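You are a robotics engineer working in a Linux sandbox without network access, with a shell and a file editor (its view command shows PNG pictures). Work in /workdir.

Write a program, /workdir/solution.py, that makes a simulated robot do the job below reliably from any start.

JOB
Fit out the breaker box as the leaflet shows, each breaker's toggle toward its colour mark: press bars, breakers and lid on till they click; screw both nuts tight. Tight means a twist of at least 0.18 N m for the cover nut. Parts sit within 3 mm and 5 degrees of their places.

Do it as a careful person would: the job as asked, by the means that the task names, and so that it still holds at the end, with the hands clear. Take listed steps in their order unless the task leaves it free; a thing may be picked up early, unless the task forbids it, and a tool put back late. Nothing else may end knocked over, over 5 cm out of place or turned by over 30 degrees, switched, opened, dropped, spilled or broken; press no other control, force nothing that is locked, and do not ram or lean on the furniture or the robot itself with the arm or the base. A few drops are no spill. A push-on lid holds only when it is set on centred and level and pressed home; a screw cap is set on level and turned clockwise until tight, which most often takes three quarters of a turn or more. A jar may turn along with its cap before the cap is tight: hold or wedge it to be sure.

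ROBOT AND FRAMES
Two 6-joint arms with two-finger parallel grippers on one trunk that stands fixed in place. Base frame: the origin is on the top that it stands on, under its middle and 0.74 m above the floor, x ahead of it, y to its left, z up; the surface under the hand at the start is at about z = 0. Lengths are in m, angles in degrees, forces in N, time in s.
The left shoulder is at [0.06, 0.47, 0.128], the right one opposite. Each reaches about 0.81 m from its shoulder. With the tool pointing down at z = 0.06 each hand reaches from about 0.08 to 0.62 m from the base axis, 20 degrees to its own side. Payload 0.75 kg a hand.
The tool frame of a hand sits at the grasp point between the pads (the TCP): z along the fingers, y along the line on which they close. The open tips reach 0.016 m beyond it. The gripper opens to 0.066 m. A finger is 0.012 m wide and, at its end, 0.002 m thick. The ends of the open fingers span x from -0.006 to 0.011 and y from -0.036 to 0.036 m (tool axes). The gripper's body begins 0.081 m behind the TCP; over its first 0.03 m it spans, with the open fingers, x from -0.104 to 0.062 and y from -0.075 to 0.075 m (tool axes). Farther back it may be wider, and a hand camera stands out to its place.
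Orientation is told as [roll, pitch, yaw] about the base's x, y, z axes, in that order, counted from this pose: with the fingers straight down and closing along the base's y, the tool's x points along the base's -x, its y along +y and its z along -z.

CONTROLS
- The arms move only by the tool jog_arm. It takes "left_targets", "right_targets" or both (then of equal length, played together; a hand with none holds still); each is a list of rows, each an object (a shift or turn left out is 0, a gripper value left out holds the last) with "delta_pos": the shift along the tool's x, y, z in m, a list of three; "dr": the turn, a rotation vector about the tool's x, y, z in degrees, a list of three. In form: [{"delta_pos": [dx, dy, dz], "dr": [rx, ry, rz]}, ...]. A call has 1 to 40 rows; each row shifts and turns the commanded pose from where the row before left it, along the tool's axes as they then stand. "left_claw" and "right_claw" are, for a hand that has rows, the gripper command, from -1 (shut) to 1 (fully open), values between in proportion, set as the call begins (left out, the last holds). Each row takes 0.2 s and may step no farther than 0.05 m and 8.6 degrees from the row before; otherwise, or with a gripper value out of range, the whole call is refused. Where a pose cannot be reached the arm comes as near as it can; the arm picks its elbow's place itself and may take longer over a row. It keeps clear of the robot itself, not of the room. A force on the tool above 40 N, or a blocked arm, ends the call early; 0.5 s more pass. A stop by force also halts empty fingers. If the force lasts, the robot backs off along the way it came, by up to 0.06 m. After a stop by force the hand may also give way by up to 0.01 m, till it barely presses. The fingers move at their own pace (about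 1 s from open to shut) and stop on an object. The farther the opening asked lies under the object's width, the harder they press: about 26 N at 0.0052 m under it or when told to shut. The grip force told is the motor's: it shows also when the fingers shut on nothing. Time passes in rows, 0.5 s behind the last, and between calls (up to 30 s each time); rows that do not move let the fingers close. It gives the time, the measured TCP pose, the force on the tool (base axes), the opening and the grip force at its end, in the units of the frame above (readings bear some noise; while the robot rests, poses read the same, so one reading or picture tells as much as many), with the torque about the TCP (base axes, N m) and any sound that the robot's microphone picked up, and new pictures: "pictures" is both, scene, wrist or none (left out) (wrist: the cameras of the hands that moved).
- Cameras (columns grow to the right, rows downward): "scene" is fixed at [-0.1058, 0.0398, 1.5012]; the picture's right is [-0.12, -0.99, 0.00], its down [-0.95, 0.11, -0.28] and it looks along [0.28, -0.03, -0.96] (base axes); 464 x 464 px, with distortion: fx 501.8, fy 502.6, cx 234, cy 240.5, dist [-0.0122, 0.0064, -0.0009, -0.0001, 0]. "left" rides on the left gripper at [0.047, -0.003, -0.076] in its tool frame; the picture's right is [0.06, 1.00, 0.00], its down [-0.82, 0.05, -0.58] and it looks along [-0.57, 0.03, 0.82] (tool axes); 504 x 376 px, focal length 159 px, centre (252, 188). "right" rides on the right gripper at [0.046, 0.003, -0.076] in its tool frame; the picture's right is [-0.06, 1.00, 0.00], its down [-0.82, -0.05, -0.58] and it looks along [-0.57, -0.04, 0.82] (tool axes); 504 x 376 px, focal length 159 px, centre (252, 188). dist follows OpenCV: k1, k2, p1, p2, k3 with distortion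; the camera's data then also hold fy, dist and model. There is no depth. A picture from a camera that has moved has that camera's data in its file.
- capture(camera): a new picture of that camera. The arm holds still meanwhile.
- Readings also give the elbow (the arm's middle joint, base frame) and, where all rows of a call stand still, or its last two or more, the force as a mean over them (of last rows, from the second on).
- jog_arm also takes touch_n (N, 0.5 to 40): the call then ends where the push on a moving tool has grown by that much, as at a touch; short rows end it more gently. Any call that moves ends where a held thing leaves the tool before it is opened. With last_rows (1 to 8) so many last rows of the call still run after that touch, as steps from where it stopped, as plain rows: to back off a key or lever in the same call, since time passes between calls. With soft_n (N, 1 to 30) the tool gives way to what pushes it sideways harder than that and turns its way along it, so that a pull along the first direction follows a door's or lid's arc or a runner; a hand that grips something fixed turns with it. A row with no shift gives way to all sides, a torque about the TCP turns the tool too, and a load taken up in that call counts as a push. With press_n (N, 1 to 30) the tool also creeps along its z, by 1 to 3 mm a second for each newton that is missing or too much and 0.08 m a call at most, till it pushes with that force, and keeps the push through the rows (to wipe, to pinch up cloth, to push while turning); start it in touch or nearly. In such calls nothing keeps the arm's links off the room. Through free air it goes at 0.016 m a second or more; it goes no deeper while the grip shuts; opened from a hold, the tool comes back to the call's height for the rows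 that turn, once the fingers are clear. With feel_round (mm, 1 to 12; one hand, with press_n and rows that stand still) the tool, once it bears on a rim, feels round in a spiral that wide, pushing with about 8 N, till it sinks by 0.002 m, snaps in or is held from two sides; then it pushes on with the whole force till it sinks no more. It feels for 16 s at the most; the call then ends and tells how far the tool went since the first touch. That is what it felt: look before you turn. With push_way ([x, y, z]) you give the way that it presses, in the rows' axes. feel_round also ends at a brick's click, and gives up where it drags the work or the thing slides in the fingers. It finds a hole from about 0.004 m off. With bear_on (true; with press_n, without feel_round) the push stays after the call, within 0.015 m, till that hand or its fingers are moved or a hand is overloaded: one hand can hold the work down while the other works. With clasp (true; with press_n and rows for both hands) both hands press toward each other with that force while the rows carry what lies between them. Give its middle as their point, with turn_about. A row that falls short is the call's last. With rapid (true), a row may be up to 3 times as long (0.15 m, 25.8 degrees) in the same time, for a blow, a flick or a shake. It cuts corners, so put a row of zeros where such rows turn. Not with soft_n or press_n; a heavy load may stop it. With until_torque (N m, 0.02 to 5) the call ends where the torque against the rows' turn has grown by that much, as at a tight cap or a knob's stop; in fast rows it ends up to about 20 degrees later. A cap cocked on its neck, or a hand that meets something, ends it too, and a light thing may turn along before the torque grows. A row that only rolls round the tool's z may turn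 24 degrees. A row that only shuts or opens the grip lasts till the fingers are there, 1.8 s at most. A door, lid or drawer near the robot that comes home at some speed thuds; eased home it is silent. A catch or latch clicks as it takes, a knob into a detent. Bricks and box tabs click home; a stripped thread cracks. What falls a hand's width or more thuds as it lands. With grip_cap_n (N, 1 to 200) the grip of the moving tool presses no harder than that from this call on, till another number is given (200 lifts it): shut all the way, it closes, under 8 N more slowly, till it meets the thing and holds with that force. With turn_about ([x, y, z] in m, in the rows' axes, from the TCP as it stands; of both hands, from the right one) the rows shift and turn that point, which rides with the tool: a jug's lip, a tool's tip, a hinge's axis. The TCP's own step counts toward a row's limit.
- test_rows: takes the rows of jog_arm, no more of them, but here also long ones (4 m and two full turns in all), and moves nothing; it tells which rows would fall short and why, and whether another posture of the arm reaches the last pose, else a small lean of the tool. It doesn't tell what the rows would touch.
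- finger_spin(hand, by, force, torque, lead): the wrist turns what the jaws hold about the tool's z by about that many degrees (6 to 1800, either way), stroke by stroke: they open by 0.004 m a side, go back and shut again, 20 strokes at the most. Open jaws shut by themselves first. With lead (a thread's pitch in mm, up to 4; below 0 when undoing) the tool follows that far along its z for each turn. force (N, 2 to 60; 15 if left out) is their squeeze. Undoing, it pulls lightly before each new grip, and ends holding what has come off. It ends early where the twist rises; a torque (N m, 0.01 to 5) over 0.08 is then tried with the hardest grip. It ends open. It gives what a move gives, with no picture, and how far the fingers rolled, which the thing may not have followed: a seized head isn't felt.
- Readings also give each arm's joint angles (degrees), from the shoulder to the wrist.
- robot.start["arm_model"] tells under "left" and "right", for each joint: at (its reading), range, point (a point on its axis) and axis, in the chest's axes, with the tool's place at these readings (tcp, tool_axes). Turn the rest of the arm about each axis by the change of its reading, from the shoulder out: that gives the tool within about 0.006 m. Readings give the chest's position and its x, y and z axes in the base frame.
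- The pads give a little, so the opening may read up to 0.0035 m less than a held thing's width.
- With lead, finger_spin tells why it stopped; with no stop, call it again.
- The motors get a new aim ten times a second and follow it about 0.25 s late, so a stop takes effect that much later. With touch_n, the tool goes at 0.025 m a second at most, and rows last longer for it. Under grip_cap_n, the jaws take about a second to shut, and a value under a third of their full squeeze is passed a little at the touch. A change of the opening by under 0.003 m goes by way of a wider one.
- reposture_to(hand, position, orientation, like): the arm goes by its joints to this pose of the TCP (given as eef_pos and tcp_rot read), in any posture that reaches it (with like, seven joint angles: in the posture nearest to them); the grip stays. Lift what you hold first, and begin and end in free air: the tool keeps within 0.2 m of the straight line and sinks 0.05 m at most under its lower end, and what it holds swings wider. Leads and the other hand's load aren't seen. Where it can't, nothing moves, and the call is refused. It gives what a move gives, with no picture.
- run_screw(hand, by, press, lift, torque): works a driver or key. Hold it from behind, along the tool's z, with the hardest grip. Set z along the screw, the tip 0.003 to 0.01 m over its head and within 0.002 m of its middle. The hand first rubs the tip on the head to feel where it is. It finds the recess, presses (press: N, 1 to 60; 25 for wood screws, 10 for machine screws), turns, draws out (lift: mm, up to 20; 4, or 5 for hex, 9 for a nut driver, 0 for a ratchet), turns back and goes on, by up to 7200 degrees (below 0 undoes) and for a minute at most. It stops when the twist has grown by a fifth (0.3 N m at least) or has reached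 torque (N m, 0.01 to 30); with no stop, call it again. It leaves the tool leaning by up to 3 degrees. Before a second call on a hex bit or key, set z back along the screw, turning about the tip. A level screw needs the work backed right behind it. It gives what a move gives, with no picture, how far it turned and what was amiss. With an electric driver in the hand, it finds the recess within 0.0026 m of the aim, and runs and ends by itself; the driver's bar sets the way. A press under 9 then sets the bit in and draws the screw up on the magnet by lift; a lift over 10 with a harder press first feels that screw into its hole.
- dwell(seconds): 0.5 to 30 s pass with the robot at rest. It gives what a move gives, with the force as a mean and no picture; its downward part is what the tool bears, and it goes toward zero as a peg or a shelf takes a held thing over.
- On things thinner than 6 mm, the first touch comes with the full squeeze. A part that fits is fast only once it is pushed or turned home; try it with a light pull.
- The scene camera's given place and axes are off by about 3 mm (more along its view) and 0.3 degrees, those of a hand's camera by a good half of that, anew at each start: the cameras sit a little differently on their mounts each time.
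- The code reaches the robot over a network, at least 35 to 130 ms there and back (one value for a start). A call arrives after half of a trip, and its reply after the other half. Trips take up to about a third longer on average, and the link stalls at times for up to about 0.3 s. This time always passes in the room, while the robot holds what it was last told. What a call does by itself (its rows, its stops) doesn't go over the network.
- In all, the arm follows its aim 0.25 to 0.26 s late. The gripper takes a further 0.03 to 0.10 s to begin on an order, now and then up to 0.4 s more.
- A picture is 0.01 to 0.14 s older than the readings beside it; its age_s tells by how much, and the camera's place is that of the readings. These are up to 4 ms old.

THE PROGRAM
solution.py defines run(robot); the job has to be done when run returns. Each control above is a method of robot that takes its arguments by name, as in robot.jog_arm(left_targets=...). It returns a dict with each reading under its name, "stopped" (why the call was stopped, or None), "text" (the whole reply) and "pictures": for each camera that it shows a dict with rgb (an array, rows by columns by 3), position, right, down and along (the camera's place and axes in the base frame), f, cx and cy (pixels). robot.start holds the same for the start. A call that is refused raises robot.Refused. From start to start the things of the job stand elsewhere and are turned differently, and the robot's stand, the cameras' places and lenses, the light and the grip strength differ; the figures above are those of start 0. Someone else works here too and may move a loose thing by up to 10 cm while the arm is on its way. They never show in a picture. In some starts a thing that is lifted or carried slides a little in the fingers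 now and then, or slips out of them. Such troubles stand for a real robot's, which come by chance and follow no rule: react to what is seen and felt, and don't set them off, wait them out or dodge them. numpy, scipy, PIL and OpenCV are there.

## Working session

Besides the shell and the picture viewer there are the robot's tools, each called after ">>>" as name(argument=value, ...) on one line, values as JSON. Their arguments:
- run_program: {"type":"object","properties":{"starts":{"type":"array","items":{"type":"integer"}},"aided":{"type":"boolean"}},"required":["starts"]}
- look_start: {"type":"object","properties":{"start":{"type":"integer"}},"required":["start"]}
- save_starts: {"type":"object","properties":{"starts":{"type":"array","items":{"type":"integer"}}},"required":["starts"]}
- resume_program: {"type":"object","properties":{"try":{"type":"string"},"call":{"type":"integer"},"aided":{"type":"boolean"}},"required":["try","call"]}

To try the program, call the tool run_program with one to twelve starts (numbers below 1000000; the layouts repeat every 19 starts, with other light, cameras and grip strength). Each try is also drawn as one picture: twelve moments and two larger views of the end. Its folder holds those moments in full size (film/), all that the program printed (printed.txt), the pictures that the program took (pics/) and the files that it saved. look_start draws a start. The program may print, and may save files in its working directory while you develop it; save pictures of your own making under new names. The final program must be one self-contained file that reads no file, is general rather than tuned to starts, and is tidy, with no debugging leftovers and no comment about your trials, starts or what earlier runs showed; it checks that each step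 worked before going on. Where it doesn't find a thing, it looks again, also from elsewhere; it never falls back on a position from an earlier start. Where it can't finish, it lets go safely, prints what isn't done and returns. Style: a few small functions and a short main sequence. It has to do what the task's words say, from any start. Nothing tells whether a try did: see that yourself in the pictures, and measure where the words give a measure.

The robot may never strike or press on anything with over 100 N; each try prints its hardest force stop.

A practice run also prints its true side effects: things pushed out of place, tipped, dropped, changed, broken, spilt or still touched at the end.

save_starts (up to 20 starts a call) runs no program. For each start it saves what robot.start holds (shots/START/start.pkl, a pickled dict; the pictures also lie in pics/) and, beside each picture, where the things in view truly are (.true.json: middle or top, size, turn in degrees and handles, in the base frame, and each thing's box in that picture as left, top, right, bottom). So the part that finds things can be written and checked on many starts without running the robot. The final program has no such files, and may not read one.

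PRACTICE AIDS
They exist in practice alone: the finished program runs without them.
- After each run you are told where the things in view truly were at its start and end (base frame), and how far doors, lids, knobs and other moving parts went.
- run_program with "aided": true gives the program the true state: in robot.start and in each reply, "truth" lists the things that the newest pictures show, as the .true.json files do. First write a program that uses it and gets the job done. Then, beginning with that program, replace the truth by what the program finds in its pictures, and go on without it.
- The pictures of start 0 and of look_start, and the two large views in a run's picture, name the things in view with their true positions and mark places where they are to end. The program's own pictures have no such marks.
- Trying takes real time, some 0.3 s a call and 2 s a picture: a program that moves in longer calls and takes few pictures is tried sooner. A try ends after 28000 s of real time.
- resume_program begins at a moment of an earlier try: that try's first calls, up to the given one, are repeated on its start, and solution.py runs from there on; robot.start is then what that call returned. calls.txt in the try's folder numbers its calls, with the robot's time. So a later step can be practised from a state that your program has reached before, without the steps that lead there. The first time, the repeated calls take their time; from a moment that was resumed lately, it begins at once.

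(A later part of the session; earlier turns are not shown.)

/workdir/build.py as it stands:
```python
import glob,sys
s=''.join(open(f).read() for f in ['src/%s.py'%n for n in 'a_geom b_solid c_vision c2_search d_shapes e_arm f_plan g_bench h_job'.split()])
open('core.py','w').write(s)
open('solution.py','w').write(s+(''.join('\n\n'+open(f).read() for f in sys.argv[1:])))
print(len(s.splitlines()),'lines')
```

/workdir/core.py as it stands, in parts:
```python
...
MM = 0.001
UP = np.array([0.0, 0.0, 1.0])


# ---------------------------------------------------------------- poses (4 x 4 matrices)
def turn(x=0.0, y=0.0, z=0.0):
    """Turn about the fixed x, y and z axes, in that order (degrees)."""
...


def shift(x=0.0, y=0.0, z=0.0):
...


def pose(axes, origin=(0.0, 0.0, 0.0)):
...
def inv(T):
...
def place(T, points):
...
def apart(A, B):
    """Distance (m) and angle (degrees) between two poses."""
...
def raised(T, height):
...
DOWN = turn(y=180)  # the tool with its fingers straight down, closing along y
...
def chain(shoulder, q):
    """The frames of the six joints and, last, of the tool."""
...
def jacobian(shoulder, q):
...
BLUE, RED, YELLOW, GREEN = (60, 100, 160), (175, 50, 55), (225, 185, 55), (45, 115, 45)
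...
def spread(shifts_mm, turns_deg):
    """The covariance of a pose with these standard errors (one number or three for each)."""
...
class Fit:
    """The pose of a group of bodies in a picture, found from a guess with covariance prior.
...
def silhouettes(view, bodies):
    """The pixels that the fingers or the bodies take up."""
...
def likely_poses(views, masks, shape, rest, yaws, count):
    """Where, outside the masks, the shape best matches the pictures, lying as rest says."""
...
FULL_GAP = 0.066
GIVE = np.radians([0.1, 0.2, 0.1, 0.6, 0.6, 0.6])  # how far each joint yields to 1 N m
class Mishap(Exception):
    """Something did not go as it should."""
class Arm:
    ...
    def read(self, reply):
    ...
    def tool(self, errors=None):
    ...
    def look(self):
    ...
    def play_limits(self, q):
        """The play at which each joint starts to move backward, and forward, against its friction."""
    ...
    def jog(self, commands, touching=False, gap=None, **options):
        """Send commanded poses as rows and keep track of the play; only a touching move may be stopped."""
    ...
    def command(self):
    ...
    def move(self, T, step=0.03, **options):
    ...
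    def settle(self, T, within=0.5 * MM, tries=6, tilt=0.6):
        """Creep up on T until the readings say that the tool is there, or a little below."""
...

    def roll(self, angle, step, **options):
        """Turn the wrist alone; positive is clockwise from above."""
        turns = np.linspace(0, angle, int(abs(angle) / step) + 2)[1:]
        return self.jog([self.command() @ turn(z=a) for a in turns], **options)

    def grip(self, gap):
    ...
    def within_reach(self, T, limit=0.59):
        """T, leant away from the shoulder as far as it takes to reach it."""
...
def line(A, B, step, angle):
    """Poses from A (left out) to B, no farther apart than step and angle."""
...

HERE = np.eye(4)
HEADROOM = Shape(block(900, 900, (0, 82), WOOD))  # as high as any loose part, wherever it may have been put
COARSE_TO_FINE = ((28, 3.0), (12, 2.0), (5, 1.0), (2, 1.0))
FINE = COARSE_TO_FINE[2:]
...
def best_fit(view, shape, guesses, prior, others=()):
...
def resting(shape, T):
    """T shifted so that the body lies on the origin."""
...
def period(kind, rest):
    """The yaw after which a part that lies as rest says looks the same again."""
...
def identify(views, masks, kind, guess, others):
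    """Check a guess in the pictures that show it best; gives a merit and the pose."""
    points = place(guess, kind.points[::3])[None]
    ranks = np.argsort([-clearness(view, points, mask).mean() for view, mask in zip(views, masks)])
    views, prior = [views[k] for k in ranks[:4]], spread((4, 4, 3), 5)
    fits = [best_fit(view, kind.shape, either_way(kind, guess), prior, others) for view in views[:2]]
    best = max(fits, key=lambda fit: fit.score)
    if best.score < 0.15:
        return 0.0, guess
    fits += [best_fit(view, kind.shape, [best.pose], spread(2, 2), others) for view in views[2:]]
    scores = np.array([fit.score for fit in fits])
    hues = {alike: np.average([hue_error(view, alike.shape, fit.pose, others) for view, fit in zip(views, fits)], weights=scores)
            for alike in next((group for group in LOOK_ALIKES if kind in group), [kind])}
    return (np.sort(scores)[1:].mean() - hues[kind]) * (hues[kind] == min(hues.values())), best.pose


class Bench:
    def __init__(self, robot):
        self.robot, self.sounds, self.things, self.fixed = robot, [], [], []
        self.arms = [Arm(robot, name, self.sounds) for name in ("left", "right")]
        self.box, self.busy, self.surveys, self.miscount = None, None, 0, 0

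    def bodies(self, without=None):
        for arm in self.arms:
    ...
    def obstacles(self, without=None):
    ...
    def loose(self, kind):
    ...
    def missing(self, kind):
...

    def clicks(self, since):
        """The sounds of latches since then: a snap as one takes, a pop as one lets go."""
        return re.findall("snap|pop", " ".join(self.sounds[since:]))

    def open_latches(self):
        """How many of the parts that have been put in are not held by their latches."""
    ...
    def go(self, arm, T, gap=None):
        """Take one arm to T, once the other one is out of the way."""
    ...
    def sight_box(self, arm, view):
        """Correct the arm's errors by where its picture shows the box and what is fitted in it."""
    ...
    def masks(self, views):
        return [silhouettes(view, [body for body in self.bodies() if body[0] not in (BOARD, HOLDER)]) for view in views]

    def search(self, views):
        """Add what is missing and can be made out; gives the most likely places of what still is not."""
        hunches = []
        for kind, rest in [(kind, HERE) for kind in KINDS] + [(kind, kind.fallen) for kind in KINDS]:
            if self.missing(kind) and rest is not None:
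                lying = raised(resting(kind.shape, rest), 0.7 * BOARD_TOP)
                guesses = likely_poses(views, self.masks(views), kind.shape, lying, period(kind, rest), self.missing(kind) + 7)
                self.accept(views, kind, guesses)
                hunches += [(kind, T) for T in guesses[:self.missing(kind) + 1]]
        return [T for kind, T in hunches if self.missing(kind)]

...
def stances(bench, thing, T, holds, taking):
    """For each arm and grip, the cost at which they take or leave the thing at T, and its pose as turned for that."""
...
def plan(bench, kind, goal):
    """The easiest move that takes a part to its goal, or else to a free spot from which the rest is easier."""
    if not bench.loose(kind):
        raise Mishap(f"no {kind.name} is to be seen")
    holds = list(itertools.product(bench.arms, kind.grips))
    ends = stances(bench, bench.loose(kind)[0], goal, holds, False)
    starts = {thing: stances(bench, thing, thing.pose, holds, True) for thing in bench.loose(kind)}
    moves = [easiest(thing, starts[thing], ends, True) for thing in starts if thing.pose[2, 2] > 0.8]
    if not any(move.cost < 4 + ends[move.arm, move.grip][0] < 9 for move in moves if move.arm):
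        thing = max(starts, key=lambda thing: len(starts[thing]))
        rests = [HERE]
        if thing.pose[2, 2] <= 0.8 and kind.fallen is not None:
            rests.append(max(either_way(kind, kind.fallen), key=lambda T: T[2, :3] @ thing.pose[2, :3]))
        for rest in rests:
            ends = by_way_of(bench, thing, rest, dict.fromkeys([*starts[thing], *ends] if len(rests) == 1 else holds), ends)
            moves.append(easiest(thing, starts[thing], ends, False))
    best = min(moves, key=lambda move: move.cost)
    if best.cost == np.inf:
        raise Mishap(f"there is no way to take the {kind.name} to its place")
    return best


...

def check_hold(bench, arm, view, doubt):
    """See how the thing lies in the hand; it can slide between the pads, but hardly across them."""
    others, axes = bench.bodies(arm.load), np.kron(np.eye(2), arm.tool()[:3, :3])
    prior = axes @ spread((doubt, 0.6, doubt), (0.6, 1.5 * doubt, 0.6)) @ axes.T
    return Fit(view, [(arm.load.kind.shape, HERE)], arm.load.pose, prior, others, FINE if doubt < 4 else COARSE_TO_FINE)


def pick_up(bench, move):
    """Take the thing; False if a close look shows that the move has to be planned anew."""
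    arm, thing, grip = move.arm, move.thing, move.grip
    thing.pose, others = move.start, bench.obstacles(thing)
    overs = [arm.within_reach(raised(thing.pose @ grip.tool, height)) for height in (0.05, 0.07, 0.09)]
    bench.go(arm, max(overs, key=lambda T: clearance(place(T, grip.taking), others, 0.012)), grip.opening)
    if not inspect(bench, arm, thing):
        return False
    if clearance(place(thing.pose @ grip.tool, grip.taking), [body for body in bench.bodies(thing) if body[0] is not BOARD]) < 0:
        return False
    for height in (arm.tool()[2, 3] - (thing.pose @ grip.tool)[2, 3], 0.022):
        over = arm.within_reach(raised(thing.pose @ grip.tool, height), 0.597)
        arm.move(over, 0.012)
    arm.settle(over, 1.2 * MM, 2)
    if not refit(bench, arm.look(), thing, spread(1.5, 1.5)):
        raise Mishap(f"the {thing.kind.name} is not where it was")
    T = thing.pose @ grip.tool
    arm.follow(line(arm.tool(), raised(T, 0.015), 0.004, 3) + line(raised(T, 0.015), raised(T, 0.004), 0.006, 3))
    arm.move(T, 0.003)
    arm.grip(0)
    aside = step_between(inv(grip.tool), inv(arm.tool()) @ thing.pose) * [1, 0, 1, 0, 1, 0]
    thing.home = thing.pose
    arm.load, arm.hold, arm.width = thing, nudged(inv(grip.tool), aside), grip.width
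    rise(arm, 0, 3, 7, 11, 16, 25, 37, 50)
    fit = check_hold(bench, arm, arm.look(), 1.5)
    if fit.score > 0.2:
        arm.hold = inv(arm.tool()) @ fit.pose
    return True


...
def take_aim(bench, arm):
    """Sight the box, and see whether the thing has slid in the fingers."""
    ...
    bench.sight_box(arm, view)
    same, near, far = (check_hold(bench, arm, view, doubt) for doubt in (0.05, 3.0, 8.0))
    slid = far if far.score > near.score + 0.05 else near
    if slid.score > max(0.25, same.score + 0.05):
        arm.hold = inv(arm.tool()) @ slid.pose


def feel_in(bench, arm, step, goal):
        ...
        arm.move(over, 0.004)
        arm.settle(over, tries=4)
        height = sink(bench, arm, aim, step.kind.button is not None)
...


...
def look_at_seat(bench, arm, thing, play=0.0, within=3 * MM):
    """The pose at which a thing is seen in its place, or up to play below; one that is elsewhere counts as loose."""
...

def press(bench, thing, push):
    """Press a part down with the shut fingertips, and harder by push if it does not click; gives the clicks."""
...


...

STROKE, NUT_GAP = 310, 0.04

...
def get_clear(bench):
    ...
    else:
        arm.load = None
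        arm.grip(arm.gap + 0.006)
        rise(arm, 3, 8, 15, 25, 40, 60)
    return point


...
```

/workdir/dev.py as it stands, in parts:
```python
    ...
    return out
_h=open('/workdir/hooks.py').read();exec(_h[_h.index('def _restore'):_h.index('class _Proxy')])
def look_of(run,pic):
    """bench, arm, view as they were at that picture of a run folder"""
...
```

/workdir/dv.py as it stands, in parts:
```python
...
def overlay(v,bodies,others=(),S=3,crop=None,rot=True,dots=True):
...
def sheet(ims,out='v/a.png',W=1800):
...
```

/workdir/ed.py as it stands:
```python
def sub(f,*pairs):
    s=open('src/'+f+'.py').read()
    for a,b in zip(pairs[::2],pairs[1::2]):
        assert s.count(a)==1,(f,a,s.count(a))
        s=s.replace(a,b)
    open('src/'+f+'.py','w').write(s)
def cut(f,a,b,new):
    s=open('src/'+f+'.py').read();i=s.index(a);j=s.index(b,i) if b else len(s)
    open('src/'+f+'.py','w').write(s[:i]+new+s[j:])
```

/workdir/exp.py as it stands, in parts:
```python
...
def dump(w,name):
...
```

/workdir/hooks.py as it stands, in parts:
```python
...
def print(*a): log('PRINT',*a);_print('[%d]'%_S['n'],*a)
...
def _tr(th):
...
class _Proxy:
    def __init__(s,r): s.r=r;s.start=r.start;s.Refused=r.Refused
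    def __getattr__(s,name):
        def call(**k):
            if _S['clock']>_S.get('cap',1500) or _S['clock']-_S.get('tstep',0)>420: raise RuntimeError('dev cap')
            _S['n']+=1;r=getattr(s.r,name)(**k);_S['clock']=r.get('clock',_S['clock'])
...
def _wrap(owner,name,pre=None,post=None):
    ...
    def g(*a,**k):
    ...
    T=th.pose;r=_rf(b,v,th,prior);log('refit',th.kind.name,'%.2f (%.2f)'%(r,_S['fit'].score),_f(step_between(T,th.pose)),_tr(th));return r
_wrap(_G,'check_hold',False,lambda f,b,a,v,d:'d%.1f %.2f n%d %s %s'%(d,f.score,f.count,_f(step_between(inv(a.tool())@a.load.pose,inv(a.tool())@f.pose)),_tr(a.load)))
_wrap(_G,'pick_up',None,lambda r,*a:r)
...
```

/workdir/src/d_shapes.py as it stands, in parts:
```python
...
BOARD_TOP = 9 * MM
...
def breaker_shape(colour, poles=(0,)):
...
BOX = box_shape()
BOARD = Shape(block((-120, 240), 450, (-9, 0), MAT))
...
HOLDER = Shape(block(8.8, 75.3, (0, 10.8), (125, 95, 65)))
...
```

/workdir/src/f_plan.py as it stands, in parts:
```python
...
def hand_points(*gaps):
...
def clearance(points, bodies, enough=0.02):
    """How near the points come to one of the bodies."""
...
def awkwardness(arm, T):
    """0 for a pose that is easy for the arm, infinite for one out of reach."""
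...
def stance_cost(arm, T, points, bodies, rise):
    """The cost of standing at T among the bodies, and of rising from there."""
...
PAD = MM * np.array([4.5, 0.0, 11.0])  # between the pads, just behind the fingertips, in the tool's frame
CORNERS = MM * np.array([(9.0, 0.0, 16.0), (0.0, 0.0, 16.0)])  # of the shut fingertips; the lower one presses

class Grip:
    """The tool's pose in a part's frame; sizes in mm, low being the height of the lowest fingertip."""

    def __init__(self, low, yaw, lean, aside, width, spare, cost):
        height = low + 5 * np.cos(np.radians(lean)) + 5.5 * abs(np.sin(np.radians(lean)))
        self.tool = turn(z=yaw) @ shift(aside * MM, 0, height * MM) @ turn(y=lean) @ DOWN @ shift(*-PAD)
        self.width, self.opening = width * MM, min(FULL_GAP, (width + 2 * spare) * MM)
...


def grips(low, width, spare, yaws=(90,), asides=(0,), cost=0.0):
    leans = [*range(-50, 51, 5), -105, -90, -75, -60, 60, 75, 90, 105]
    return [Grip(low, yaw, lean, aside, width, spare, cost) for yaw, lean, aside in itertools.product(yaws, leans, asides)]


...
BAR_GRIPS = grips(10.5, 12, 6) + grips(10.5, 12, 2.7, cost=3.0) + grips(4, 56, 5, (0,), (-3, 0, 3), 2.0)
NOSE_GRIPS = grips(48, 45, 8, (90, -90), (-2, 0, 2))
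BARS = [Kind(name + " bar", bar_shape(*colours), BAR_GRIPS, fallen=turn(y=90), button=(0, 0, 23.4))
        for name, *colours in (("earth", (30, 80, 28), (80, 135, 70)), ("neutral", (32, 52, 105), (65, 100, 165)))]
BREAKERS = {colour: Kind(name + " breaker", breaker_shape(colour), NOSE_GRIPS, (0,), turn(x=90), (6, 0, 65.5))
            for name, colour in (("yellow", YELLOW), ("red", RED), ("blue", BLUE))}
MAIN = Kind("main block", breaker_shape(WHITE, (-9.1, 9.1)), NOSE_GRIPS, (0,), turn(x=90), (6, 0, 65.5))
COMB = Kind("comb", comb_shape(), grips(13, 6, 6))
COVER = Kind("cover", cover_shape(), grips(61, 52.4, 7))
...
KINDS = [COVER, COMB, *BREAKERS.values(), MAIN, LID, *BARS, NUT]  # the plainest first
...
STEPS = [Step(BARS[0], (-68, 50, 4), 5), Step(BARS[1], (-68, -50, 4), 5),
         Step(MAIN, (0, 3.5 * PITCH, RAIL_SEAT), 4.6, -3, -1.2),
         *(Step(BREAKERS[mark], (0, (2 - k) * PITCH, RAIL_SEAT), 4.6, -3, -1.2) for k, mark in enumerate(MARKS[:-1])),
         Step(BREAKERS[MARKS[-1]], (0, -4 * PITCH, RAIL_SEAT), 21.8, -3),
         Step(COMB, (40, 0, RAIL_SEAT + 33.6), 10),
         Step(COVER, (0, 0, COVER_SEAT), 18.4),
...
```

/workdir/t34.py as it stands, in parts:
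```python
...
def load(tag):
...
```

View /workdir/v/a.png

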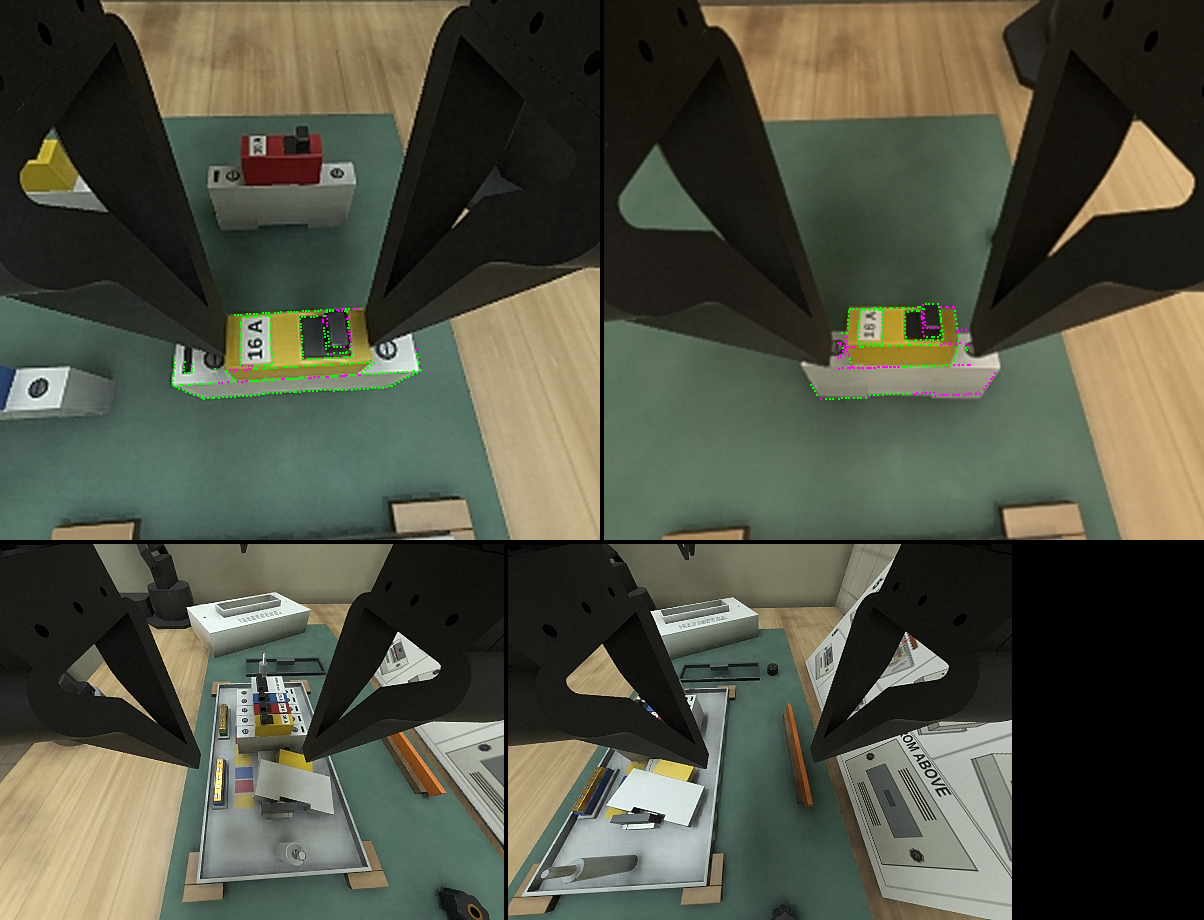

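```bash
cd /workdir; cat > /tmp/e.py <<'EOF'
exec(open('ed.py').read())
# --- nod
sub('e_arm','''    def roll(self, angle, step, **options):''','''    def nod(self, height, push=0.0):
        """Push down at a height, or without a push rise to it, by the shoulder alone: that drags nothing sideways."""
        lever, q = jacobian(self.shoulder, self.q)[2, 1], self.q + self.play + self.strain
        q[1] = self.q[1] + (height - self.tool()[2, 3]) / lever + self.play_limits(self.q)[push > 0][1] - push * GIVE[1] * lever
        commands = line(self.command(), chain(self.shoulder, q)[-1], 0.003 if push else 0.008, 3)
        self.jog(commands + commands[-1:], touching=push > 0)

    def roll(self, angle, step, **options):''')
sub('f_plan','''CORNERS = MM * np.array([(9.0, 0.0, 16.0), (0.0, 0.0, 16.0)])  # of the shut fingertips; the lower one presses''',
'''TIP = MM * np.array([4.5, 0.0, 16.0])  # the end of the shut fingers''',
'''4.6, -3, -1.2),
         *(''','''4.6, -3, -1.4),
         *(''','''4.6, -3, -1.2) for k''','''4.6, -3, -1.4) for k''')
cut('h_job','def check_hold(','def pick_up(','''def check_hold(bench, arm, view, margin):
    """See how the thing lies in the hand now; gives how far it has slid. A new hold must fit better by margin."""
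    others, axes = bench.bodies(arm.load), np.kron(np.eye(2), arm.tool()[:3, :3])
    same, near, far = (Fit(view, [(arm.load.kind.shape, HERE)], arm.load.pose, axes @ spread((d, 0.6, d), (0.6, 1.5 * d, 0.6)) @ axes.T,
                           others, FINE if d < 4 else COARSE_TO_FINE) for d in (0.05, 2.5, 8.0))
    before, fit = arm.hold, far if far.score > near.score + 0.05 else near
    if fit.score > max(0.22, same.score + margin):
        arm.hold = inv(arm.tool()) @ fit.pose
    return np.linalg.norm(place(arm.hold @ inv(before), PAD) - PAD)


''')
sub('h_job','''    fit = check_hold(bench, arm, arm.look(), 1.5)
    if fit.score > 0.2:
        arm.hold = inv(arm.tool()) @ fit.pose
    return True''','''    if check_hold(bench, arm, arm.look(), -0.05) > 5 * MM:
        raise Mishap(f"the {thing.kind.name} has slid in the fingers")
    return True''',
'''    same, near, far = (check_hold(bench, arm, view, doubt) for doubt in (0.05, 3.0, 8.0))
    slid = far if far.score > near.score + 0.05 else near
    if slid.score > max(0.25, same.score + 0.05):
        arm.hold = inv(arm.tool()) @ slid.pose
''','''    check_hold(bench, arm, view, 0.05)
''',
'''        arm.settle(over, tries=4)''','''        arm.settle(over, 0.8 * MM if step.aside else 0.5 * MM, 4)''',
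'''    if not bench.loose(kind):
        raise Mishap(f"no {kind.name} is to be seen")
    holds = list(itertools.product(bench.arms, kind.grips))
    ends = stances(bench, bench.loose(kind)[0], goal, holds, False)
    starts = {thing: stances(bench, thing, thing.pose, holds, True) for thing in bench.loose(kind)}
''','''    things = [thing for thing in bench.loose(kind) if bench.at_box(thing.pose, 0.0)] or bench.loose(kind)
    if not things:
        raise Mishap(f"no {kind.name} is to be seen")
    holds = list(itertools.product(bench.arms, kind.grips))
    ends = stances(bench, things[0], goal, holds, False)
    starts = {thing: stances(bench, thing, thing.pose, holds, True) for thing in things}
''',
'''    else:
        arm.load = None
        arm.grip(arm.gap + 0.006)''','''    else:
        if thing:
            bench.things.remove(thing)
            bench.spilt |= bench.at_box(arm.tool(), 0.06)
        arm.load = None
        arm.grip(arm.gap + 0.006)''')
cut('h_job','def press(','STROKE, NUT_GAP','''def press(bench, thing, harder):
    """Press a part down with the shut fingertips, with growing force till it clicks; gives the clicks."""
    point, bodies = place(thing.pose, MM * np.array(thing.kind.button)), bench.obstacles(thing)
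    ways = [(arm, shift(*point) @ turn(x=lean) @ turn(z=yaw) @ DOWN @ shift(*-TIP))
            for arm in bench.arms for yaw in (0, 180) for lean in range(-30, 31, 6)]
    costs = [stance_cost(arm, T, hand_points(0), bodies, 0.03) + (arm is not bench.busy) + 20 * abs(T[1, 2]) for arm, T in ways]
    if min(costs) == np.inf:
        return []
    arm, T = ways[np.argmin(costs)]
    bench.go(arm, raised(T, 0.028), FULL_GAP / 2)
    bench.sight_box(arm, arm.look())
    arm.move(raised(T, 0.018), 0.004, gap=0)
    arm.settle(raised(T, 0.014), 1.2 * MM, 3)
    arm.move(raised(T, 0.007), 0.004)
    since = len(bench.sounds)
    for push in (3, 6 + harder) if thing.step.lane else (12, 18 + harder):
        if "snap" not in bench.clicks(since):
            arm.nod(T[2, 3], push)
    arm.nod(T[2, 3] + 0.012)
    arm.move(raised(T, 0.028), 0.008)
    return bench.clicks(since)


def make_fast(bench, thing):
    """While a latch is open, press the parts that have one: first those nearest to the last work or the last pop."""
    def nearest(to):
        return sorted((other for other in bench.things if other.step and other.kind.button),
                      key=lambda other: apart(other.pose, to.pose)[0] * (1 if other.step.lane else 5))

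    presses = 0
    for harder in (0, 4, 8):
        suspects = nearest(thing)
        if suspects[0] is thing and bench.clicks(0)[-1:] == ["snap"]:
            suspects.append(suspects.pop(0))
        while suspects and bench.open_latches() > 0 and presses < 50:
            suspect, presses = suspects.pop(0), presses + 1
            if "pop" in press(bench, suspect, harder):
                suspects = list(dict.fromkeys(nearest(suspect)[:3] + suspects))
    if bench.open_latches() > 0:
        if thing.kind.button:
            bench.go(bench.busy, bench.busy.within_reach(raised(thing.pose, thing.kind.shape.high[2] + 0.05) @ DOWN), FULL_GAP)
            look_at_seat(bench, bench.busy, thing, within=1.4 * MM)
        print(f"Not done: a latch near the {thing.kind.name} has not been heard to take.")
        bench.miscount += bench.open_latches()


''')
sub('g_bench','''        self.box, self.busy, self.surveys, self.miscount = None, None, 0, 0
''','''        self.box, self.busy, self.surveys, self.miscount = None, None, 0, 0
        self.spilt = False  # whether a part may have fallen into the box or onto it
''',
'''    def clicks(self, since):''','''    def at_box(self, T, margin):
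        return bool((np.abs((inv(self.box) @ T)[:2, 3]) < BOX.high[:2] + margin).all())

    def clicks(self, since):''',
'''        return [silhouettes(view, [body for body in self.bodies() if body[0] not in (BOARD, HOLDER)]) for view in views]
''','''        beneath = (BOARD, HOLDER) + (BOX, COVER.shape) * self.spilt
        return [silhouettes(view, [body for body in self.bodies() if body[0] not in beneath]) for view in views]
''',
'''        hunches = []
        for kind, rest in [(kind, HERE) for kind in KINDS] + [(kind, kind.fallen) for kind in KINDS]:
            if self.missing(kind) and rest is not None:
                lying = raised(resting(kind.shape, rest), 0.7 * BOARD_TOP)
''','''        covered = any(thing.step and thing.kind is COVER for thing in self.things)
        hunches, levels = [], [0.7 * BOARD_TOP] + [0.08 if covered else 0.02] * self.spilt
        for level, fallen, kind in itertools.product(levels, (False, True), KINDS):
            rest = kind.fallen if fallen else HERE
            if self.missing(kind) and rest is not None:
                lying = raised(resting(kind.shape, rest), level)
''')
EOF
python3 /tmp/e.py
python3 - <<'EOF'
s=open('/workdir/hooks.py').read()
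a=s.index("_wrap(_G,'check_hold'");b=s.index("\n",a)
s=s[:a]+"_wrap(_G,'check_hold',False,lambda r,b,a,v,m:'m%.2f slid %.1f far %.2f %s'%(m,r*1e3,_S['fit'].score,(b.bodies(),_tr(a.load))[1]))"+s[b:]
s=s.replace("_S['clock']>_S.get('cap',1500) or _S['clock']-_S.get('tstep',0)>420","_S['clock']>_S.get('cap',2000) or _S['clock']-_S.get('tstep',0)>500")
open('/workdir/hooks.py','w').write(s)
EOF
python3 build.py hooks.py
cat > t55.py <<'EOF'
from dev import *
views=[]
for pic in range(67,78):
    b,a,v=look_of('020_start20',pic);views.append(v)
th=min(b.loose(BREAKERS[YELLOW]),key=lambda t:-t.pose[2,3]);b.things.remove(th);b.spilt=True
t=time.time();b.search(views);print(time.time()-t,[k.name for k in KINDS if b.missing(k)])
th=b.things[-1];print(th.kind.name,place(th.pose,[0,0,.0367])*1e3,th.pose[:3,:3])
t=time.time();m=plan(b,th.kind,b.box@STEPS[6].seat);print(time.time()-t,m.cost,m.arm.name,m.final,m.grip.tool[:3,2],m.end)
sheet([overlay(views[k],[(th.kind.shape,th.pose)],b.bodies(th),3,'auto') for k in (2,3,7)])
EOF
python3 t55.py
```

```text
1560 lines
11.078134059906006 []
yellow breaker [ 338.89 -122.19   22.56] [[-0.96  0.01  0.29]
 [ 0.29 -0.09  0.95]
 [ 0.04  1.    0.08]]Traceback (most recent call last):
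  File "/workdir/t55.py", line 8, in <module>
    t=time.time();m=plan(b,th.kind,b.box@STEPS[6].seat);print(time.time()-t,m.cost,m.arm.name,m.final,m.grip.tool[:3,2],m.end)
                    ~~~~^^^^^^^^^^^^^^^^^^^^^^^^^^^^^^^
  File "<string>", line 1208, in plan
dev.Mishap: there is no way to take the yellow breaker to its place
```

```bash
cd /workdir; cat > t55.py <<'EOF'
from dev import *
views=[]
for pic in range(67,78):
    b,a,v=look_of('020_start20',pic);views.append(v)
th=min(b.loose(BREAKERS[YELLOW]),key=lambda t:-t.pose[2,3]);b.things.remove(th);b.spilt=True
_i=identify
import dev
def idf(v,m,k,g,o):
    r=_i(v,m,k,g,o)
    if r[0]>.1: print('%.2f'%r[0],place(g,[0,0,.0367])*1e3,g[2,:3],'->',place(r[1],[0,0,.0367])*1e3,r[1][2,:3])
    return r
dev.identify=idf
t=time.time();b.search(views);print(time.time()-t,[k.name for k in KINDS if b.missing(k)])
th=b.things[-1];print(th.kind.name,place(th.pose,[0,0,.0367])*1e3,th.pose[:3,:3])
print([t for t in b.truth if t['tilt']>30],b.box[:3,3])
sheet([overlay(views[k],[(th.kind.shape,th.pose)],b.bodies(th),4,'auto') for k in (2,3,7,8)],W=1400)
EOF
python3 t55.py
```

```text
0.41 [ 339.02 -123.95   15.05] [0. 1. 0.] -> [ 338.89 -122.19   22.31] [0.04 1.   0.08]
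0.13 [ 264.05 -162.99   15.05] [0. 1. 0.] -> [ 265.   -166.07   13.07] [-0.   -1.   -0.03]
10.121771574020386 []
yellow breaker [ 338.89 -122.19   22.56] [[-0.96  0.01  0.29]
 [ 0.29 -0.09  0.95]
 [ 0.04  1.    0.08]]
[{'name': 'sixteen amp breaker', 'centre': [0.339, -0.124, 0.029], 'size': [0.018, 0.09, 0.074], 'yaw': 0.0, 'tilt': 92, 'foot_top_z': [0.012, 0.047]}] [ 0.31 -0.08  0.01]
```

View /workdir/v/a.png

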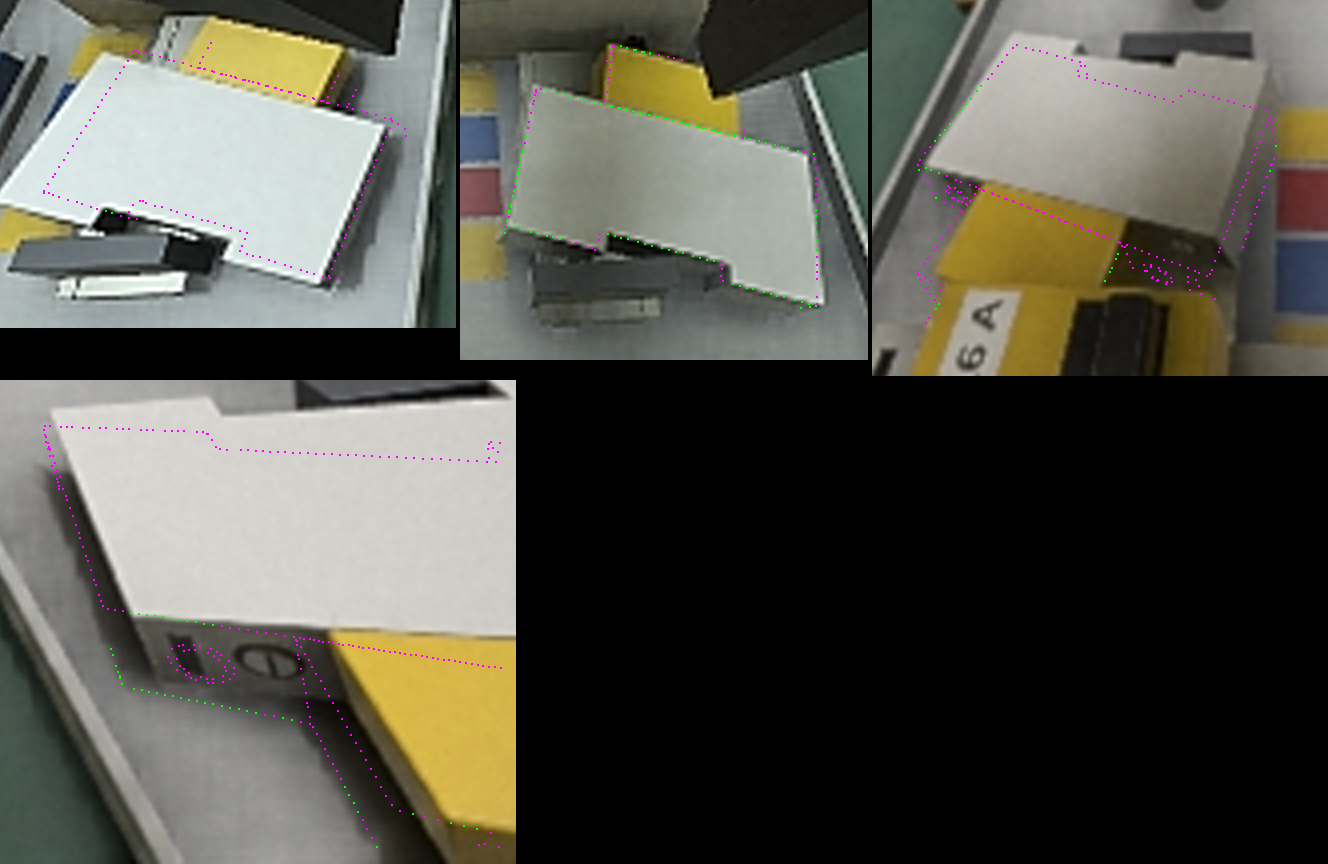

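```bash
cd /workdir; cat > /tmp/e.py <<'EOF'
exec(open('ed.py').read())
sub('g_bench','''        for level, fallen, kind in itertools.product(levels, (False, True), KINDS):
            rest = kind.fallen if fallen else HERE
            if self.missing(kind) and rest is not None:
                lying = raised(resting(kind.shape, rest), level)
                guesses = likely_poses(views, self.masks(views), kind.shape, lying, period(kind, rest), self.missing(kind) + 7)
''','''        for kind, rest in [(kind, HERE) for kind in KINDS] + [(kind, kind.fallen) for kind in KINDS]:
            if self.missing(kind) and rest is not None:
                guesses = [T for level in levels for T in likely_poses(
                    views, self.masks(views), kind.shape, raised(resting(kind.shape, rest), level), period(kind, rest), self.missing(kind) + 7)]
''','''        return 0.0, guess
    fits +=''','''        return 0.0, guess
    if apart(guess, best.pose)[0] > 5 * MM or apart(guess, best.pose)[1] > 5:
        fits = [max(fit, best_fit(view, kind.shape, [best.pose], prior, others), key=lambda fit: fit.score) for view, fit in zip(views, fits)]
        best = max(fits, key=lambda fit: fit.score)
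    fits +=''')
EOF
python3 /tmp/e.py; python3 build.py hooks.py; cat >> t55.py <<'EOF'
t=time.time();m=plan(b,th.kind,b.box@STEPS[6].seat);print(time.time()-t,m.cost,m.arm.name,m.final,m.grip.tool[:3,2],m.end)
EOF
python3 t55.py
```

```text
1562 lines
0.43 [ 339.02 -123.95   15.05] [0. 1. 0.] -> [ 337.93 -122.81   24.07] [0.07 1.   0.05]
0.13 [ 264.05 -162.99   15.05] [0. 1. 0.] -> [ 265.   -166.07   13.07] [-0.   -1.   -0.03]
0.51 [ 336.01 -126.95   28.75] [0. 1. 0.] -> [ 335.78 -124.96   28.74] [-0.16 -0.99 -0.03]
19.597132205963135 []
yellow breaker [ 335.78 -124.96   28.74] [[ 0.96 -0.16  0.24]
 [-0.25  0.01  0.97]
 [-0.16 -0.99 -0.03]]
[{'name': 'sixteen amp breaker', 'centre': [0.339, -0.124, 0.029], 'size': [0.018, 0.09, 0.074], 'yaw': 0.0, 'tilt': 92, 'foot_top_z': [0.012, 0.047]}] [ 0.31 -0.08  0.01]Traceback (most recent call last):
  File "/workdir/t55.py", line 17, in <module>
    t=time.time();m=plan(b,th.kind,b.box@STEPS[6].seat);print(time.time()-t,m.cost,m.arm.name,m.final,m.grip.tool[:3,2],m.end)
                    ~~~~^^^^^^^^^^^^^^^^^^^^^^^^^^^^^^^
  File "<string>", line 1210, in plan
dev.Mishap: there is no way to take the yellow breaker to its place
```

```bash
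cd /workdir; sed -i '$d' t55.py; cat >> t55.py <<'EOF'
pickle.dump(th.pose,open('/tmp/p.pkl','wb'))
st=stances(b,th,th.pose,list(itertools.product(b.arms,th.kind.grips)),True)
print(len(st),[(a.name,round(c[0],1),g.tool[:3,2].round(2)) for (a,g),c in st.items()][:10])
names={id(v):k for k,v in vars(dev).items() if isinstance(v,Shape)}
for g in th.kind.grips:
    T=th.pose@g.tool
    if T[2,2]<-.8:
        P=place(T,g.taking);c=[(clearance(P,[o]),names.get(id(o[0]),'part')) for o in b.obstacles(th)]
        print(g.tool[:3,2].round(2),g.tool[:3,3].round(3),'%.1f %s'%(min(c)[0]*1e3,min(c)[1]),[round(awkwardness(a,T),1) for a in b.arms])
EOF
python3 t55.py | tail -26
```

```text
0.43 [ 339.02 -123.95   15.05] [0. 1. 0.] -> [ 337.93 -122.81   24.07] [0.07 1.   0.05]
0.13 [ 264.05 -162.99   15.05] [0. 1. 0.] -> [ 265.   -166.07   13.07] [-0.   -1.   -0.03]
0.51 [ 336.01 -126.95   28.75] [0. 1. 0.] -> [ 335.78 -124.96   28.74] [-0.16 -0.99 -0.03]
21.30612826347351 []
yellow breaker [ 335.78 -124.96   28.74] [[ 0.96 -0.16  0.24]
 [-0.25  0.01  0.97]
 [-0.16 -0.99 -0.03]]
[{'name': 'sixteen amp breaker', 'centre': [0.339, -0.124, 0.029], 'size': [0.018, 0.09, 0.074], 'yaw': 0.0, 'tilt': 92, 'foot_top_z': [0.012, 0.047]}] [ 0.31 -0.08  0.01]
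0 []
[ 0.    0.97 -0.26] [-0.   -0.01  0.06] -5.4 part [inf, 0.0]
[ 0.    0.97 -0.26] [-0.   -0.01  0.06] -5.5 part [inf, 0.0]
[ 0.    0.97 -0.26] [-0.   -0.01  0.06] -5.5 part [inf, 0.0]
[ 0.    0.87 -0.5 ] [-0.   -0.01  0.07] -7.9 part [np.float64(1.4), np.float64(1.1)]
[ 0.    0.87 -0.5 ] [-0.   -0.01  0.07] -7.8 part [np.float64(1.3), np.float64(1.0)]
[ 0.    0.87 -0.5 ] [-0.   -0.01  0.07] -7.8 part [np.float64(1.3), np.float64(1.0)]
[-0.    0.87 -0.5 ] [ 0.   -0.01  0.06] -8.7 part [np.float64(1.8), np.float64(1.3)]
[-0.    0.87 -0.5 ] [ 0.   -0.01  0.06] -8.3 part [np.float64(1.9), np.float64(1.3)]
[-0.    0.87 -0.5 ] [ 0.   -0.01  0.06] -8.6 part [np.float64(1.9), np.float64(1.3)]
[-0.    0.97 -0.26] [ 0.   -0.01  0.05] -7.1 part [inf, np.float64(0.6)]
[-0.    0.97 -0.26] [ 0.   -0.01  0.05] -8.2 part [inf, np.float64(0.6)]
[-0.    0.97 -0.26] [ 0.   -0.01  0.05] -8.4 part [inf, np.float64(0.6)]
```

```bash
cd /workdir; cat > /tmp/e.py <<'EOF'
exec(open('ed.py').read())
sub('f_plan','''    def __init__(self, low, yaw, lean, aside, width, spare, cost):''','''    def __init__(self, low, yaw, lean, aside, width, spare, cost, frame):''',
'''        self.tool = turn(z=yaw) @ shift(aside''','''        self.tool = frame @ turn(z=yaw) @ shift(aside''',
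'''def grips(low, width, spare, yaws=(90,), asides=(0,), cost=0.0):
    leans = [*range(-50, 51, 5), -105, -90, -75, -60, 60, 75, 90, 105]
    return [Grip(low, yaw, lean, aside, width, spare, cost) for yaw, lean, aside in itertools.product(yaws, leans, asides)]
''','''LEANS = (*range(-50, 51, 5), -105, -90, -75, -60, 60, 75, 90, 105)


def grips(low, width, spare, yaws=(90,), asides=(0,), cost=0.0, leans=LEANS, frame=HERE):
    return [Grip(low, *way, width, spare, cost, frame) for way in itertools.product(yaws, leans, asides)]
''',
'''NOSE_GRIPS = grips(48, 45, 8, (90, -90), (-2, 0, 2))
''','''BREAKER_GRIPS = grips(48, 45, 8, (90, -90), (-2, 0, 2)) + [
    grip for x, side in itertools.product((-36, 36), (-90, 90))  # by one end, for a breaker that lies hemmed in
    for grip in grips(-2, 44, 7, (0, 180), cost=4.0, leans=(-20, 0, 20), frame=shift(x * MM, 0, 22 * MM) @ turn(x=side))]
''','''breaker_shape(colour), NOSE_GRIPS''','''breaker_shape(colour), BREAKER_GRIPS''','''(-9.1, 9.1)), NOSE_GRIPS''','''(-9.1, 9.1)), BREAKER_GRIPS''')
sub('g_bench','HERE = np.eye(4)\n','')
sub('a_geom','UP = np.array([0.0, 0.0, 1.0])\n','UP = np.array([0.0, 0.0, 1.0])\nHERE = np.eye(4)\n')
EOF
python3 /tmp/e.py; python3 build.py hooks.py; cat > t56.py <<'EOF'
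from dev import *
b,a,v=look_of('020_start20',77)
th=min(b.loose(BREAKERS[YELLOW]),key=lambda t:-t.pose[2,3]);th.pose=pickle.load(open('/tmp/p.pkl','rb'));print(len(th.kind.grips))
for k in range(4):
    t=time.time();m=plan(b,th.kind,b.box@STEPS[6].seat);print('%.1f'%(time.time()-t),m.cost,m.arm.name,m.final,m.grip.tool[:3,2],m.grip.tool[:3,3],m.end[:3,3],m.end[2,2],m.thing is th)
    th.pose=m.end;b.things=[x for x in b.things if x is th or x.step or x.kind is not th.kind]
    if m.final:break
EOF
python3 t56.py
```

```text
1566 lines
170
7.7 13.92136271722908 right False [ 0.  1. -0.] [ 0.04 -0.01  0.02] [ 0.34 -0.31  0.02] 2.7951603532169463e-06 True
9.2 7.629384056745845 right False [ 0.    0.77 -0.64] [-0.   -0.01  0.07] [ 0.49 -0.44  0.01] 0.9999999999921124 True
0.3 1.145631198692497 right True [-0.    0.17 -0.98] [ 0.   -0.01  0.06] [ 0.31 -0.09  0.02] 0.9999999999921122 True
```

>>> run_program(starts=[25,20,29,30], aided=true)

```text
start 25: the program ran to its end; ended at 1019 s after 623 calls; force stops 0; side effects: none; picture: runs/021_start25/film.png
truly, at the start (base frame, m): busbar comb middle [0.46, 0.075, 0.024], turned -90.0 degrees; breaker box cover middle [0.349, 0.523, 0.045], turned 73.0 degrees; earth terminal bar middle [0.396, 0.016, 0.021], turned -70.0 degrees; neutral terminal bar middle [0.457, 0.255, 0.021], turned 152.0 degrees; main breaker block middle [0.217, -0.459, 0.037], turned 51.0 degrees; twenty amp breaker middle [0.395, -0.14, 0.046], turned -90.0 degrees; ten amp breaker middle [0.25, -0.26, 0.046], turned -90.0 degrees; sixteen amp breaker middle [0.25, -0.14, 0.046], turned -90.0 degrees; sixteen amp breaker middle [0.395, -0.26, 0.046], turned -90.0 degrees; twenty amp breaker middle [0.25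, -0.32, 0.046], turned -90.0 degrees; ten amp breaker middle [0.395, -0.2, 0.046], turned -90.0 degrees; sixteen amp breaker middle [0.25, -0.2, 0.046], turned -90.0 degrees; cover nut middle [0.396, 0.213, 0.019], turned 110.0 degrees; cover nut middle [0.481, -0.225, 0.019], turned 54.0 degrees; window lid middle [0.325, 0.287, 0.021], turned 0.0 degrees; breaker box back middle [0.265, 0.075, 0.052], turned -90.0 degrees
truly, at the end (base frame, m): breaker box cover middle [0.264, 0.074, 0.059], turned 90.0 degrees; main breaker block middle [0.264, 0.138, 0.054], turned -90.0 degrees; twenty amp breaker middle [0.264, 0.038, 0.054], turned -90.0 degrees; ten amp breaker middle [0.264, 0.02, 0.054], turned -90.0 degrees; sixteen amp breaker middle [0.264, 0.001, 0.054], turned -90.0 degrees; sixteen amp breaker middle [0.264, 0.056, 0.054], turned -90.0 degrees; twenty amp breaker middle [0.264, 0.111, 0.054], turned -90.0 degrees; ten amp breaker middle [0.264, 0.092, 0.054], turned -90.0 degrees; sixteen amp breaker middle [0.264, 0.074, 0.054], turned -90.0 degrees; cover nut middle [0.264, 0.199, 0.09], turned -32.0 degrees; cover nut middle [0.264, -0.051, 0.09], turned -94.0 degrees; window lid middle [0.264, 0.074, 0.099], turned -90.0 degrees; breaker box back middle [0.264, 0.074, 0.052], turned -90.0 degrees; breaker box work board middle [0.325, 0.075, 0.01], turned -90.0 degrees
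[580] Mishap: the lid is not where it was.

start 20: the program ran to its end; ended at 949 s after 607 calls; force stops 0; side effects: none; picture: runs/021_start20/film.png
truly, at the start (base frame, m): busbar comb middle [0.51, -0.075, 0.024], turned -90.0 degrees; breaker box cover middle [0.302, 0.326, 0.045], turned 27.0 degrees; earth terminal bar middle [0.453, -0.103, 0.021], turned -134.0 degrees; neutral terminal bar middle [0.482, -0.029, 0.021], turned -78.0 degrees; main breaker block middle [0.335, -0.622, 0.037], turned 48.0 degrees; twenty amp breaker middle [0.445, -0.29, 0.046], turned -90.0 degrees; ten amp breaker middle [0.3, -0.41, 0.046], turned -90.0 degrees; sixteen amp breaker middle [0.3, -0.29, 0.046], turned -90.0 degrees; sixteen amp breaker middle [0.445, -0.41, 0.046], turned -90.0 degrees; twenty amp breaker middle [0.3, -0.47, 0.046], turned -90.0 degrees; ten amp breaker middle [0.445, -0.35, 0.046], turned -90.0 degrees; sixteen amp breaker middle [0.3, -0.35, 0.046], turned -90.0 degrees; cover nut middle [0.494, 0.131, 0.019], turned 61.0 degrees; cover nut middle [0.47, -0.25, 0.019], turned 132.0 degrees; window lid middle [0.375, 0.137, 0.021], turned 0.0 degrees; breaker box back middle [0.315, -0.075, 0.052], turned -90.0 degrees
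truly, at the end (base frame, m): busbar comb middle [0.354, -0.077, 0.064], turned -90.0 degrees; breaker box cover middle [0.302, 0.326, 0.045], turned 27.0 degrees; earth terminal bar middle [0.246, -0.025, 0.025], turned -90.0 degrees; neutral terminal bar middle [0.246, -0.125, 0.025], turned 90.0 degrees; main breaker block middle [0.314, -0.012, 0.054], turned -90.0 degrees; twenty amp breaker middle [0.314, -0.112, 0.054], turned -90.0 degrees; ten amp breaker middle [0.314, -0.13, 0.054], turned -90.0 degrees; sixteen amp breaker middle [0.314, -0.094, 0.054], turned -90.0 degrees; sixteen amp breaker middle [0.314, -0.148, 0.054], turned -90.0 degrees; twenty amp breaker middle [0.314, -0.039, 0.054], turned -90.0 degrees; ten amp breaker middle [0.314, -0.057, 0.054], turned -90.0 degrees; sixteen amp breaker middle [0.314, -0.075, 0.054], turned -90.0 degrees; cover nut middle [0.494, 0.131, 0.019], turned 61.0 degrees; cover nut middle [0.47, -0.25, 0.019], turned 132.0 degrees; window lid middle [0.375, 0.137, 0.021], turned 0.0 degrees; breaker box back middle [0.314, -0.075, 0.052], turned -90.0 degrees
[498] Mishap: the cover is not where it was.
[518] Mishap: the cover is not where it was.
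[540] Mishap: the cover is not where it was.
[562] Mishap: the cover is not where it was.
[582] Mishap: the cover is not where it was.
[604] Mishap: the cover is not where it was.
[604] Stopped: the cover could not be fitted. Not done: cover, nut, nut, lid.

start 29: the program ran to its end; ended at 990 s after 621 calls; force stops 0; side effects: none; picture: runs/021_start29/film.png
truly, at the start (base frame, m): busbar comb middle [0.46, 0.025, 0.024], turned -90.0 degrees; breaker box cover middle [0.396, 0.45, 0.043], turned 175.0 degrees; earth terminal bar middle [0.485, -0.153, 0.021], turned 61.0 degrees; neutral terminal bar middle [0.405, 0.07, 0.021], turned -90.0 degrees; main breaker block middle [0.449, -0.392, 0.046], turned 82.0 degrees; twenty amp breaker middle [0.395, -0.19, 0.046], turned -90.0 degrees; ten amp breaker middle [0.25, -0.31, 0.046], turned -90.0 degrees; sixteen amp breaker middle [0.25, -0.19, 0.046], turned -90.0 degrees; sixteen amp breaker middle [0.395, -0.31, 0.046], turned -90.0 degrees; twenty amp breaker middle [0.25, -0.37, 0.046], turned -90.0 degrees; ten amp breaker middle [0.395, -0.25, 0.046], turned -90.0 degrees; sixteen amp breaker middle [0.25, -0.25, 0.046], turned -90.0 degrees; cover nut middle [0.203, 0.242, 0.019], turned -22.0 degrees; cover nut middle [0.42, -0.125, 0.019], turned 149.0 degrees; window lid middle [0.325, 0.237, 0.021], turned 0.0 degrees; breaker box work board middle [0.325, 0.025, 0.01], turned -90.0 degrees
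truly, at the end (base frame, m): breaker box cover middle [0.263, 0.024, 0.059], turned 90.0 degrees; main breaker block middle [0.264, 0.088, 0.054], turned -90.0 degrees; twenty amp breaker middle [0.264, -0.012, 0.054], turned -90.0 degrees; ten amp breaker middle [0.264, -0.03, 0.054], turned -90.0 degrees; sixteen amp breaker middle [0.264, -0.048, 0.054], turned -90.0 degrees; sixteen amp breaker middle [0.264, 0.006, 0.054], turned -90.0 degrees; twenty amp breaker middle [0.264, 0.061, 0.054], turned -91.0 degrees; ten amp breaker middle [0.264, 0.043, 0.054], turned -91.0 degrees; sixteen amp breaker middle [0.264, 0.024, 0.054], turned -91.0 degrees; cover nut middle [0.264, 0.149, 0.09], turned -164.0 degrees; cover nut middle [0.264, -0.101, 0.09], turned -99.0 degrees; window lid middle [0.263, 0.024, 0.099], turned -90.0 degrees; breaker box back middle [0.264, 0.024, 0.052], turned -90.0 degrees; breaker box work board middle [0.325, 0.024, 0.01], turned -90.0 degrees
[111] Mishap: stopped in row 4 (right hand): the held thing left the tool; the commanded pose is now the measured one.

start 30: the program ran to its end; ended at 1052 s after 678 calls; force stops 0; side effects: none; picture: runs/021_start30/film.png
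truly, at the start (base frame, m): busbar comb middle [0.51, 0.025, 0.024], turned -90.0 degrees; breaker box cover middle [0.377, 0.436, 0.045], turned 35.0 degrees; earth terminal bar middle [0.476, 0.146, 0.021], turned -145.0 degrees; neutral terminal bar middle [0.457, 0.085, 0.021], turned -172.0 degrees; main breaker block middle [0.483, -0.423, 0.046], turned -91.0 degrees; twenty amp breaker middle [0.445, -0.19, 0.046], turned -90.0 degrees; ten amp breaker middle [0.3, -0.31, 0.046], turned -90.0 degrees; sixteen amp breaker middle [0.3, -0.19, 0.046], turned -90.0 degrees; sixteen amp breaker middle [0.445, -0.31, 0.046], turned -90.0 degrees; twenty amp breaker middle [0.3, -0.37, 0.046], turned -90.0 degrees; ten amp breaker middle [0.445, -0.25, 0.046], turned -90.0 degrees; sixteen amp breaker middle [0.3, -0.25, 0.046], turned -90.0 degrees; cover nut middle [0.455, 0.041, 0.019], turned 23.0 degrees; cover nut middle [0.438, -0.357, 0.019], turned 3.0 degrees; window lid middle [0.375, 0.237, 0.021], turned 0.0 degrees; breaker box back middle [0.315, 0.025, 0.052], turned -90.0 degrees
truly, at the end (base frame, m): breaker box cover middle [0.313, 0.023, 0.059], turned -90.0 degrees; main breaker block middle [0.313, 0.088, 0.054], turned -90.0 degrees; twenty amp breaker middle [0.313, -0.012, 0.054], turned -90.0 degrees; ten amp breaker middle [0.313, 0.042, 0.054], turned -90.0 degrees; sixteen amp breaker middle [0.313, -0.049, 0.054], turned -90.0 degrees; sixteen amp breaker middle [0.313, 0.024, 0.054], turned -90.0 degrees; twenty amp breaker middle [0.313, 0.06, 0.054], turned -90.0 degrees; ten amp breaker middle [0.313, -0.031, 0.054], turned -90.0 degrees; sixteen amp breaker middle [0.313, 0.006, 0.054], turned -90.0 degrees; cover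 nut middle [0.313, 0.149, 0.09], turned 4.0 degrees; cover nut middle [0.313, -0.101, 0.09], turned -164.0 degrees; window lid middle [0.313, 0.024, 0.1], turned -90.0 degrees; breaker box back middle [0.313, 0.024, 0.052], turned -90.0 degrees; breaker box work board middle [0.374, 0.025, 0.01], turned -90.0 degrees
```

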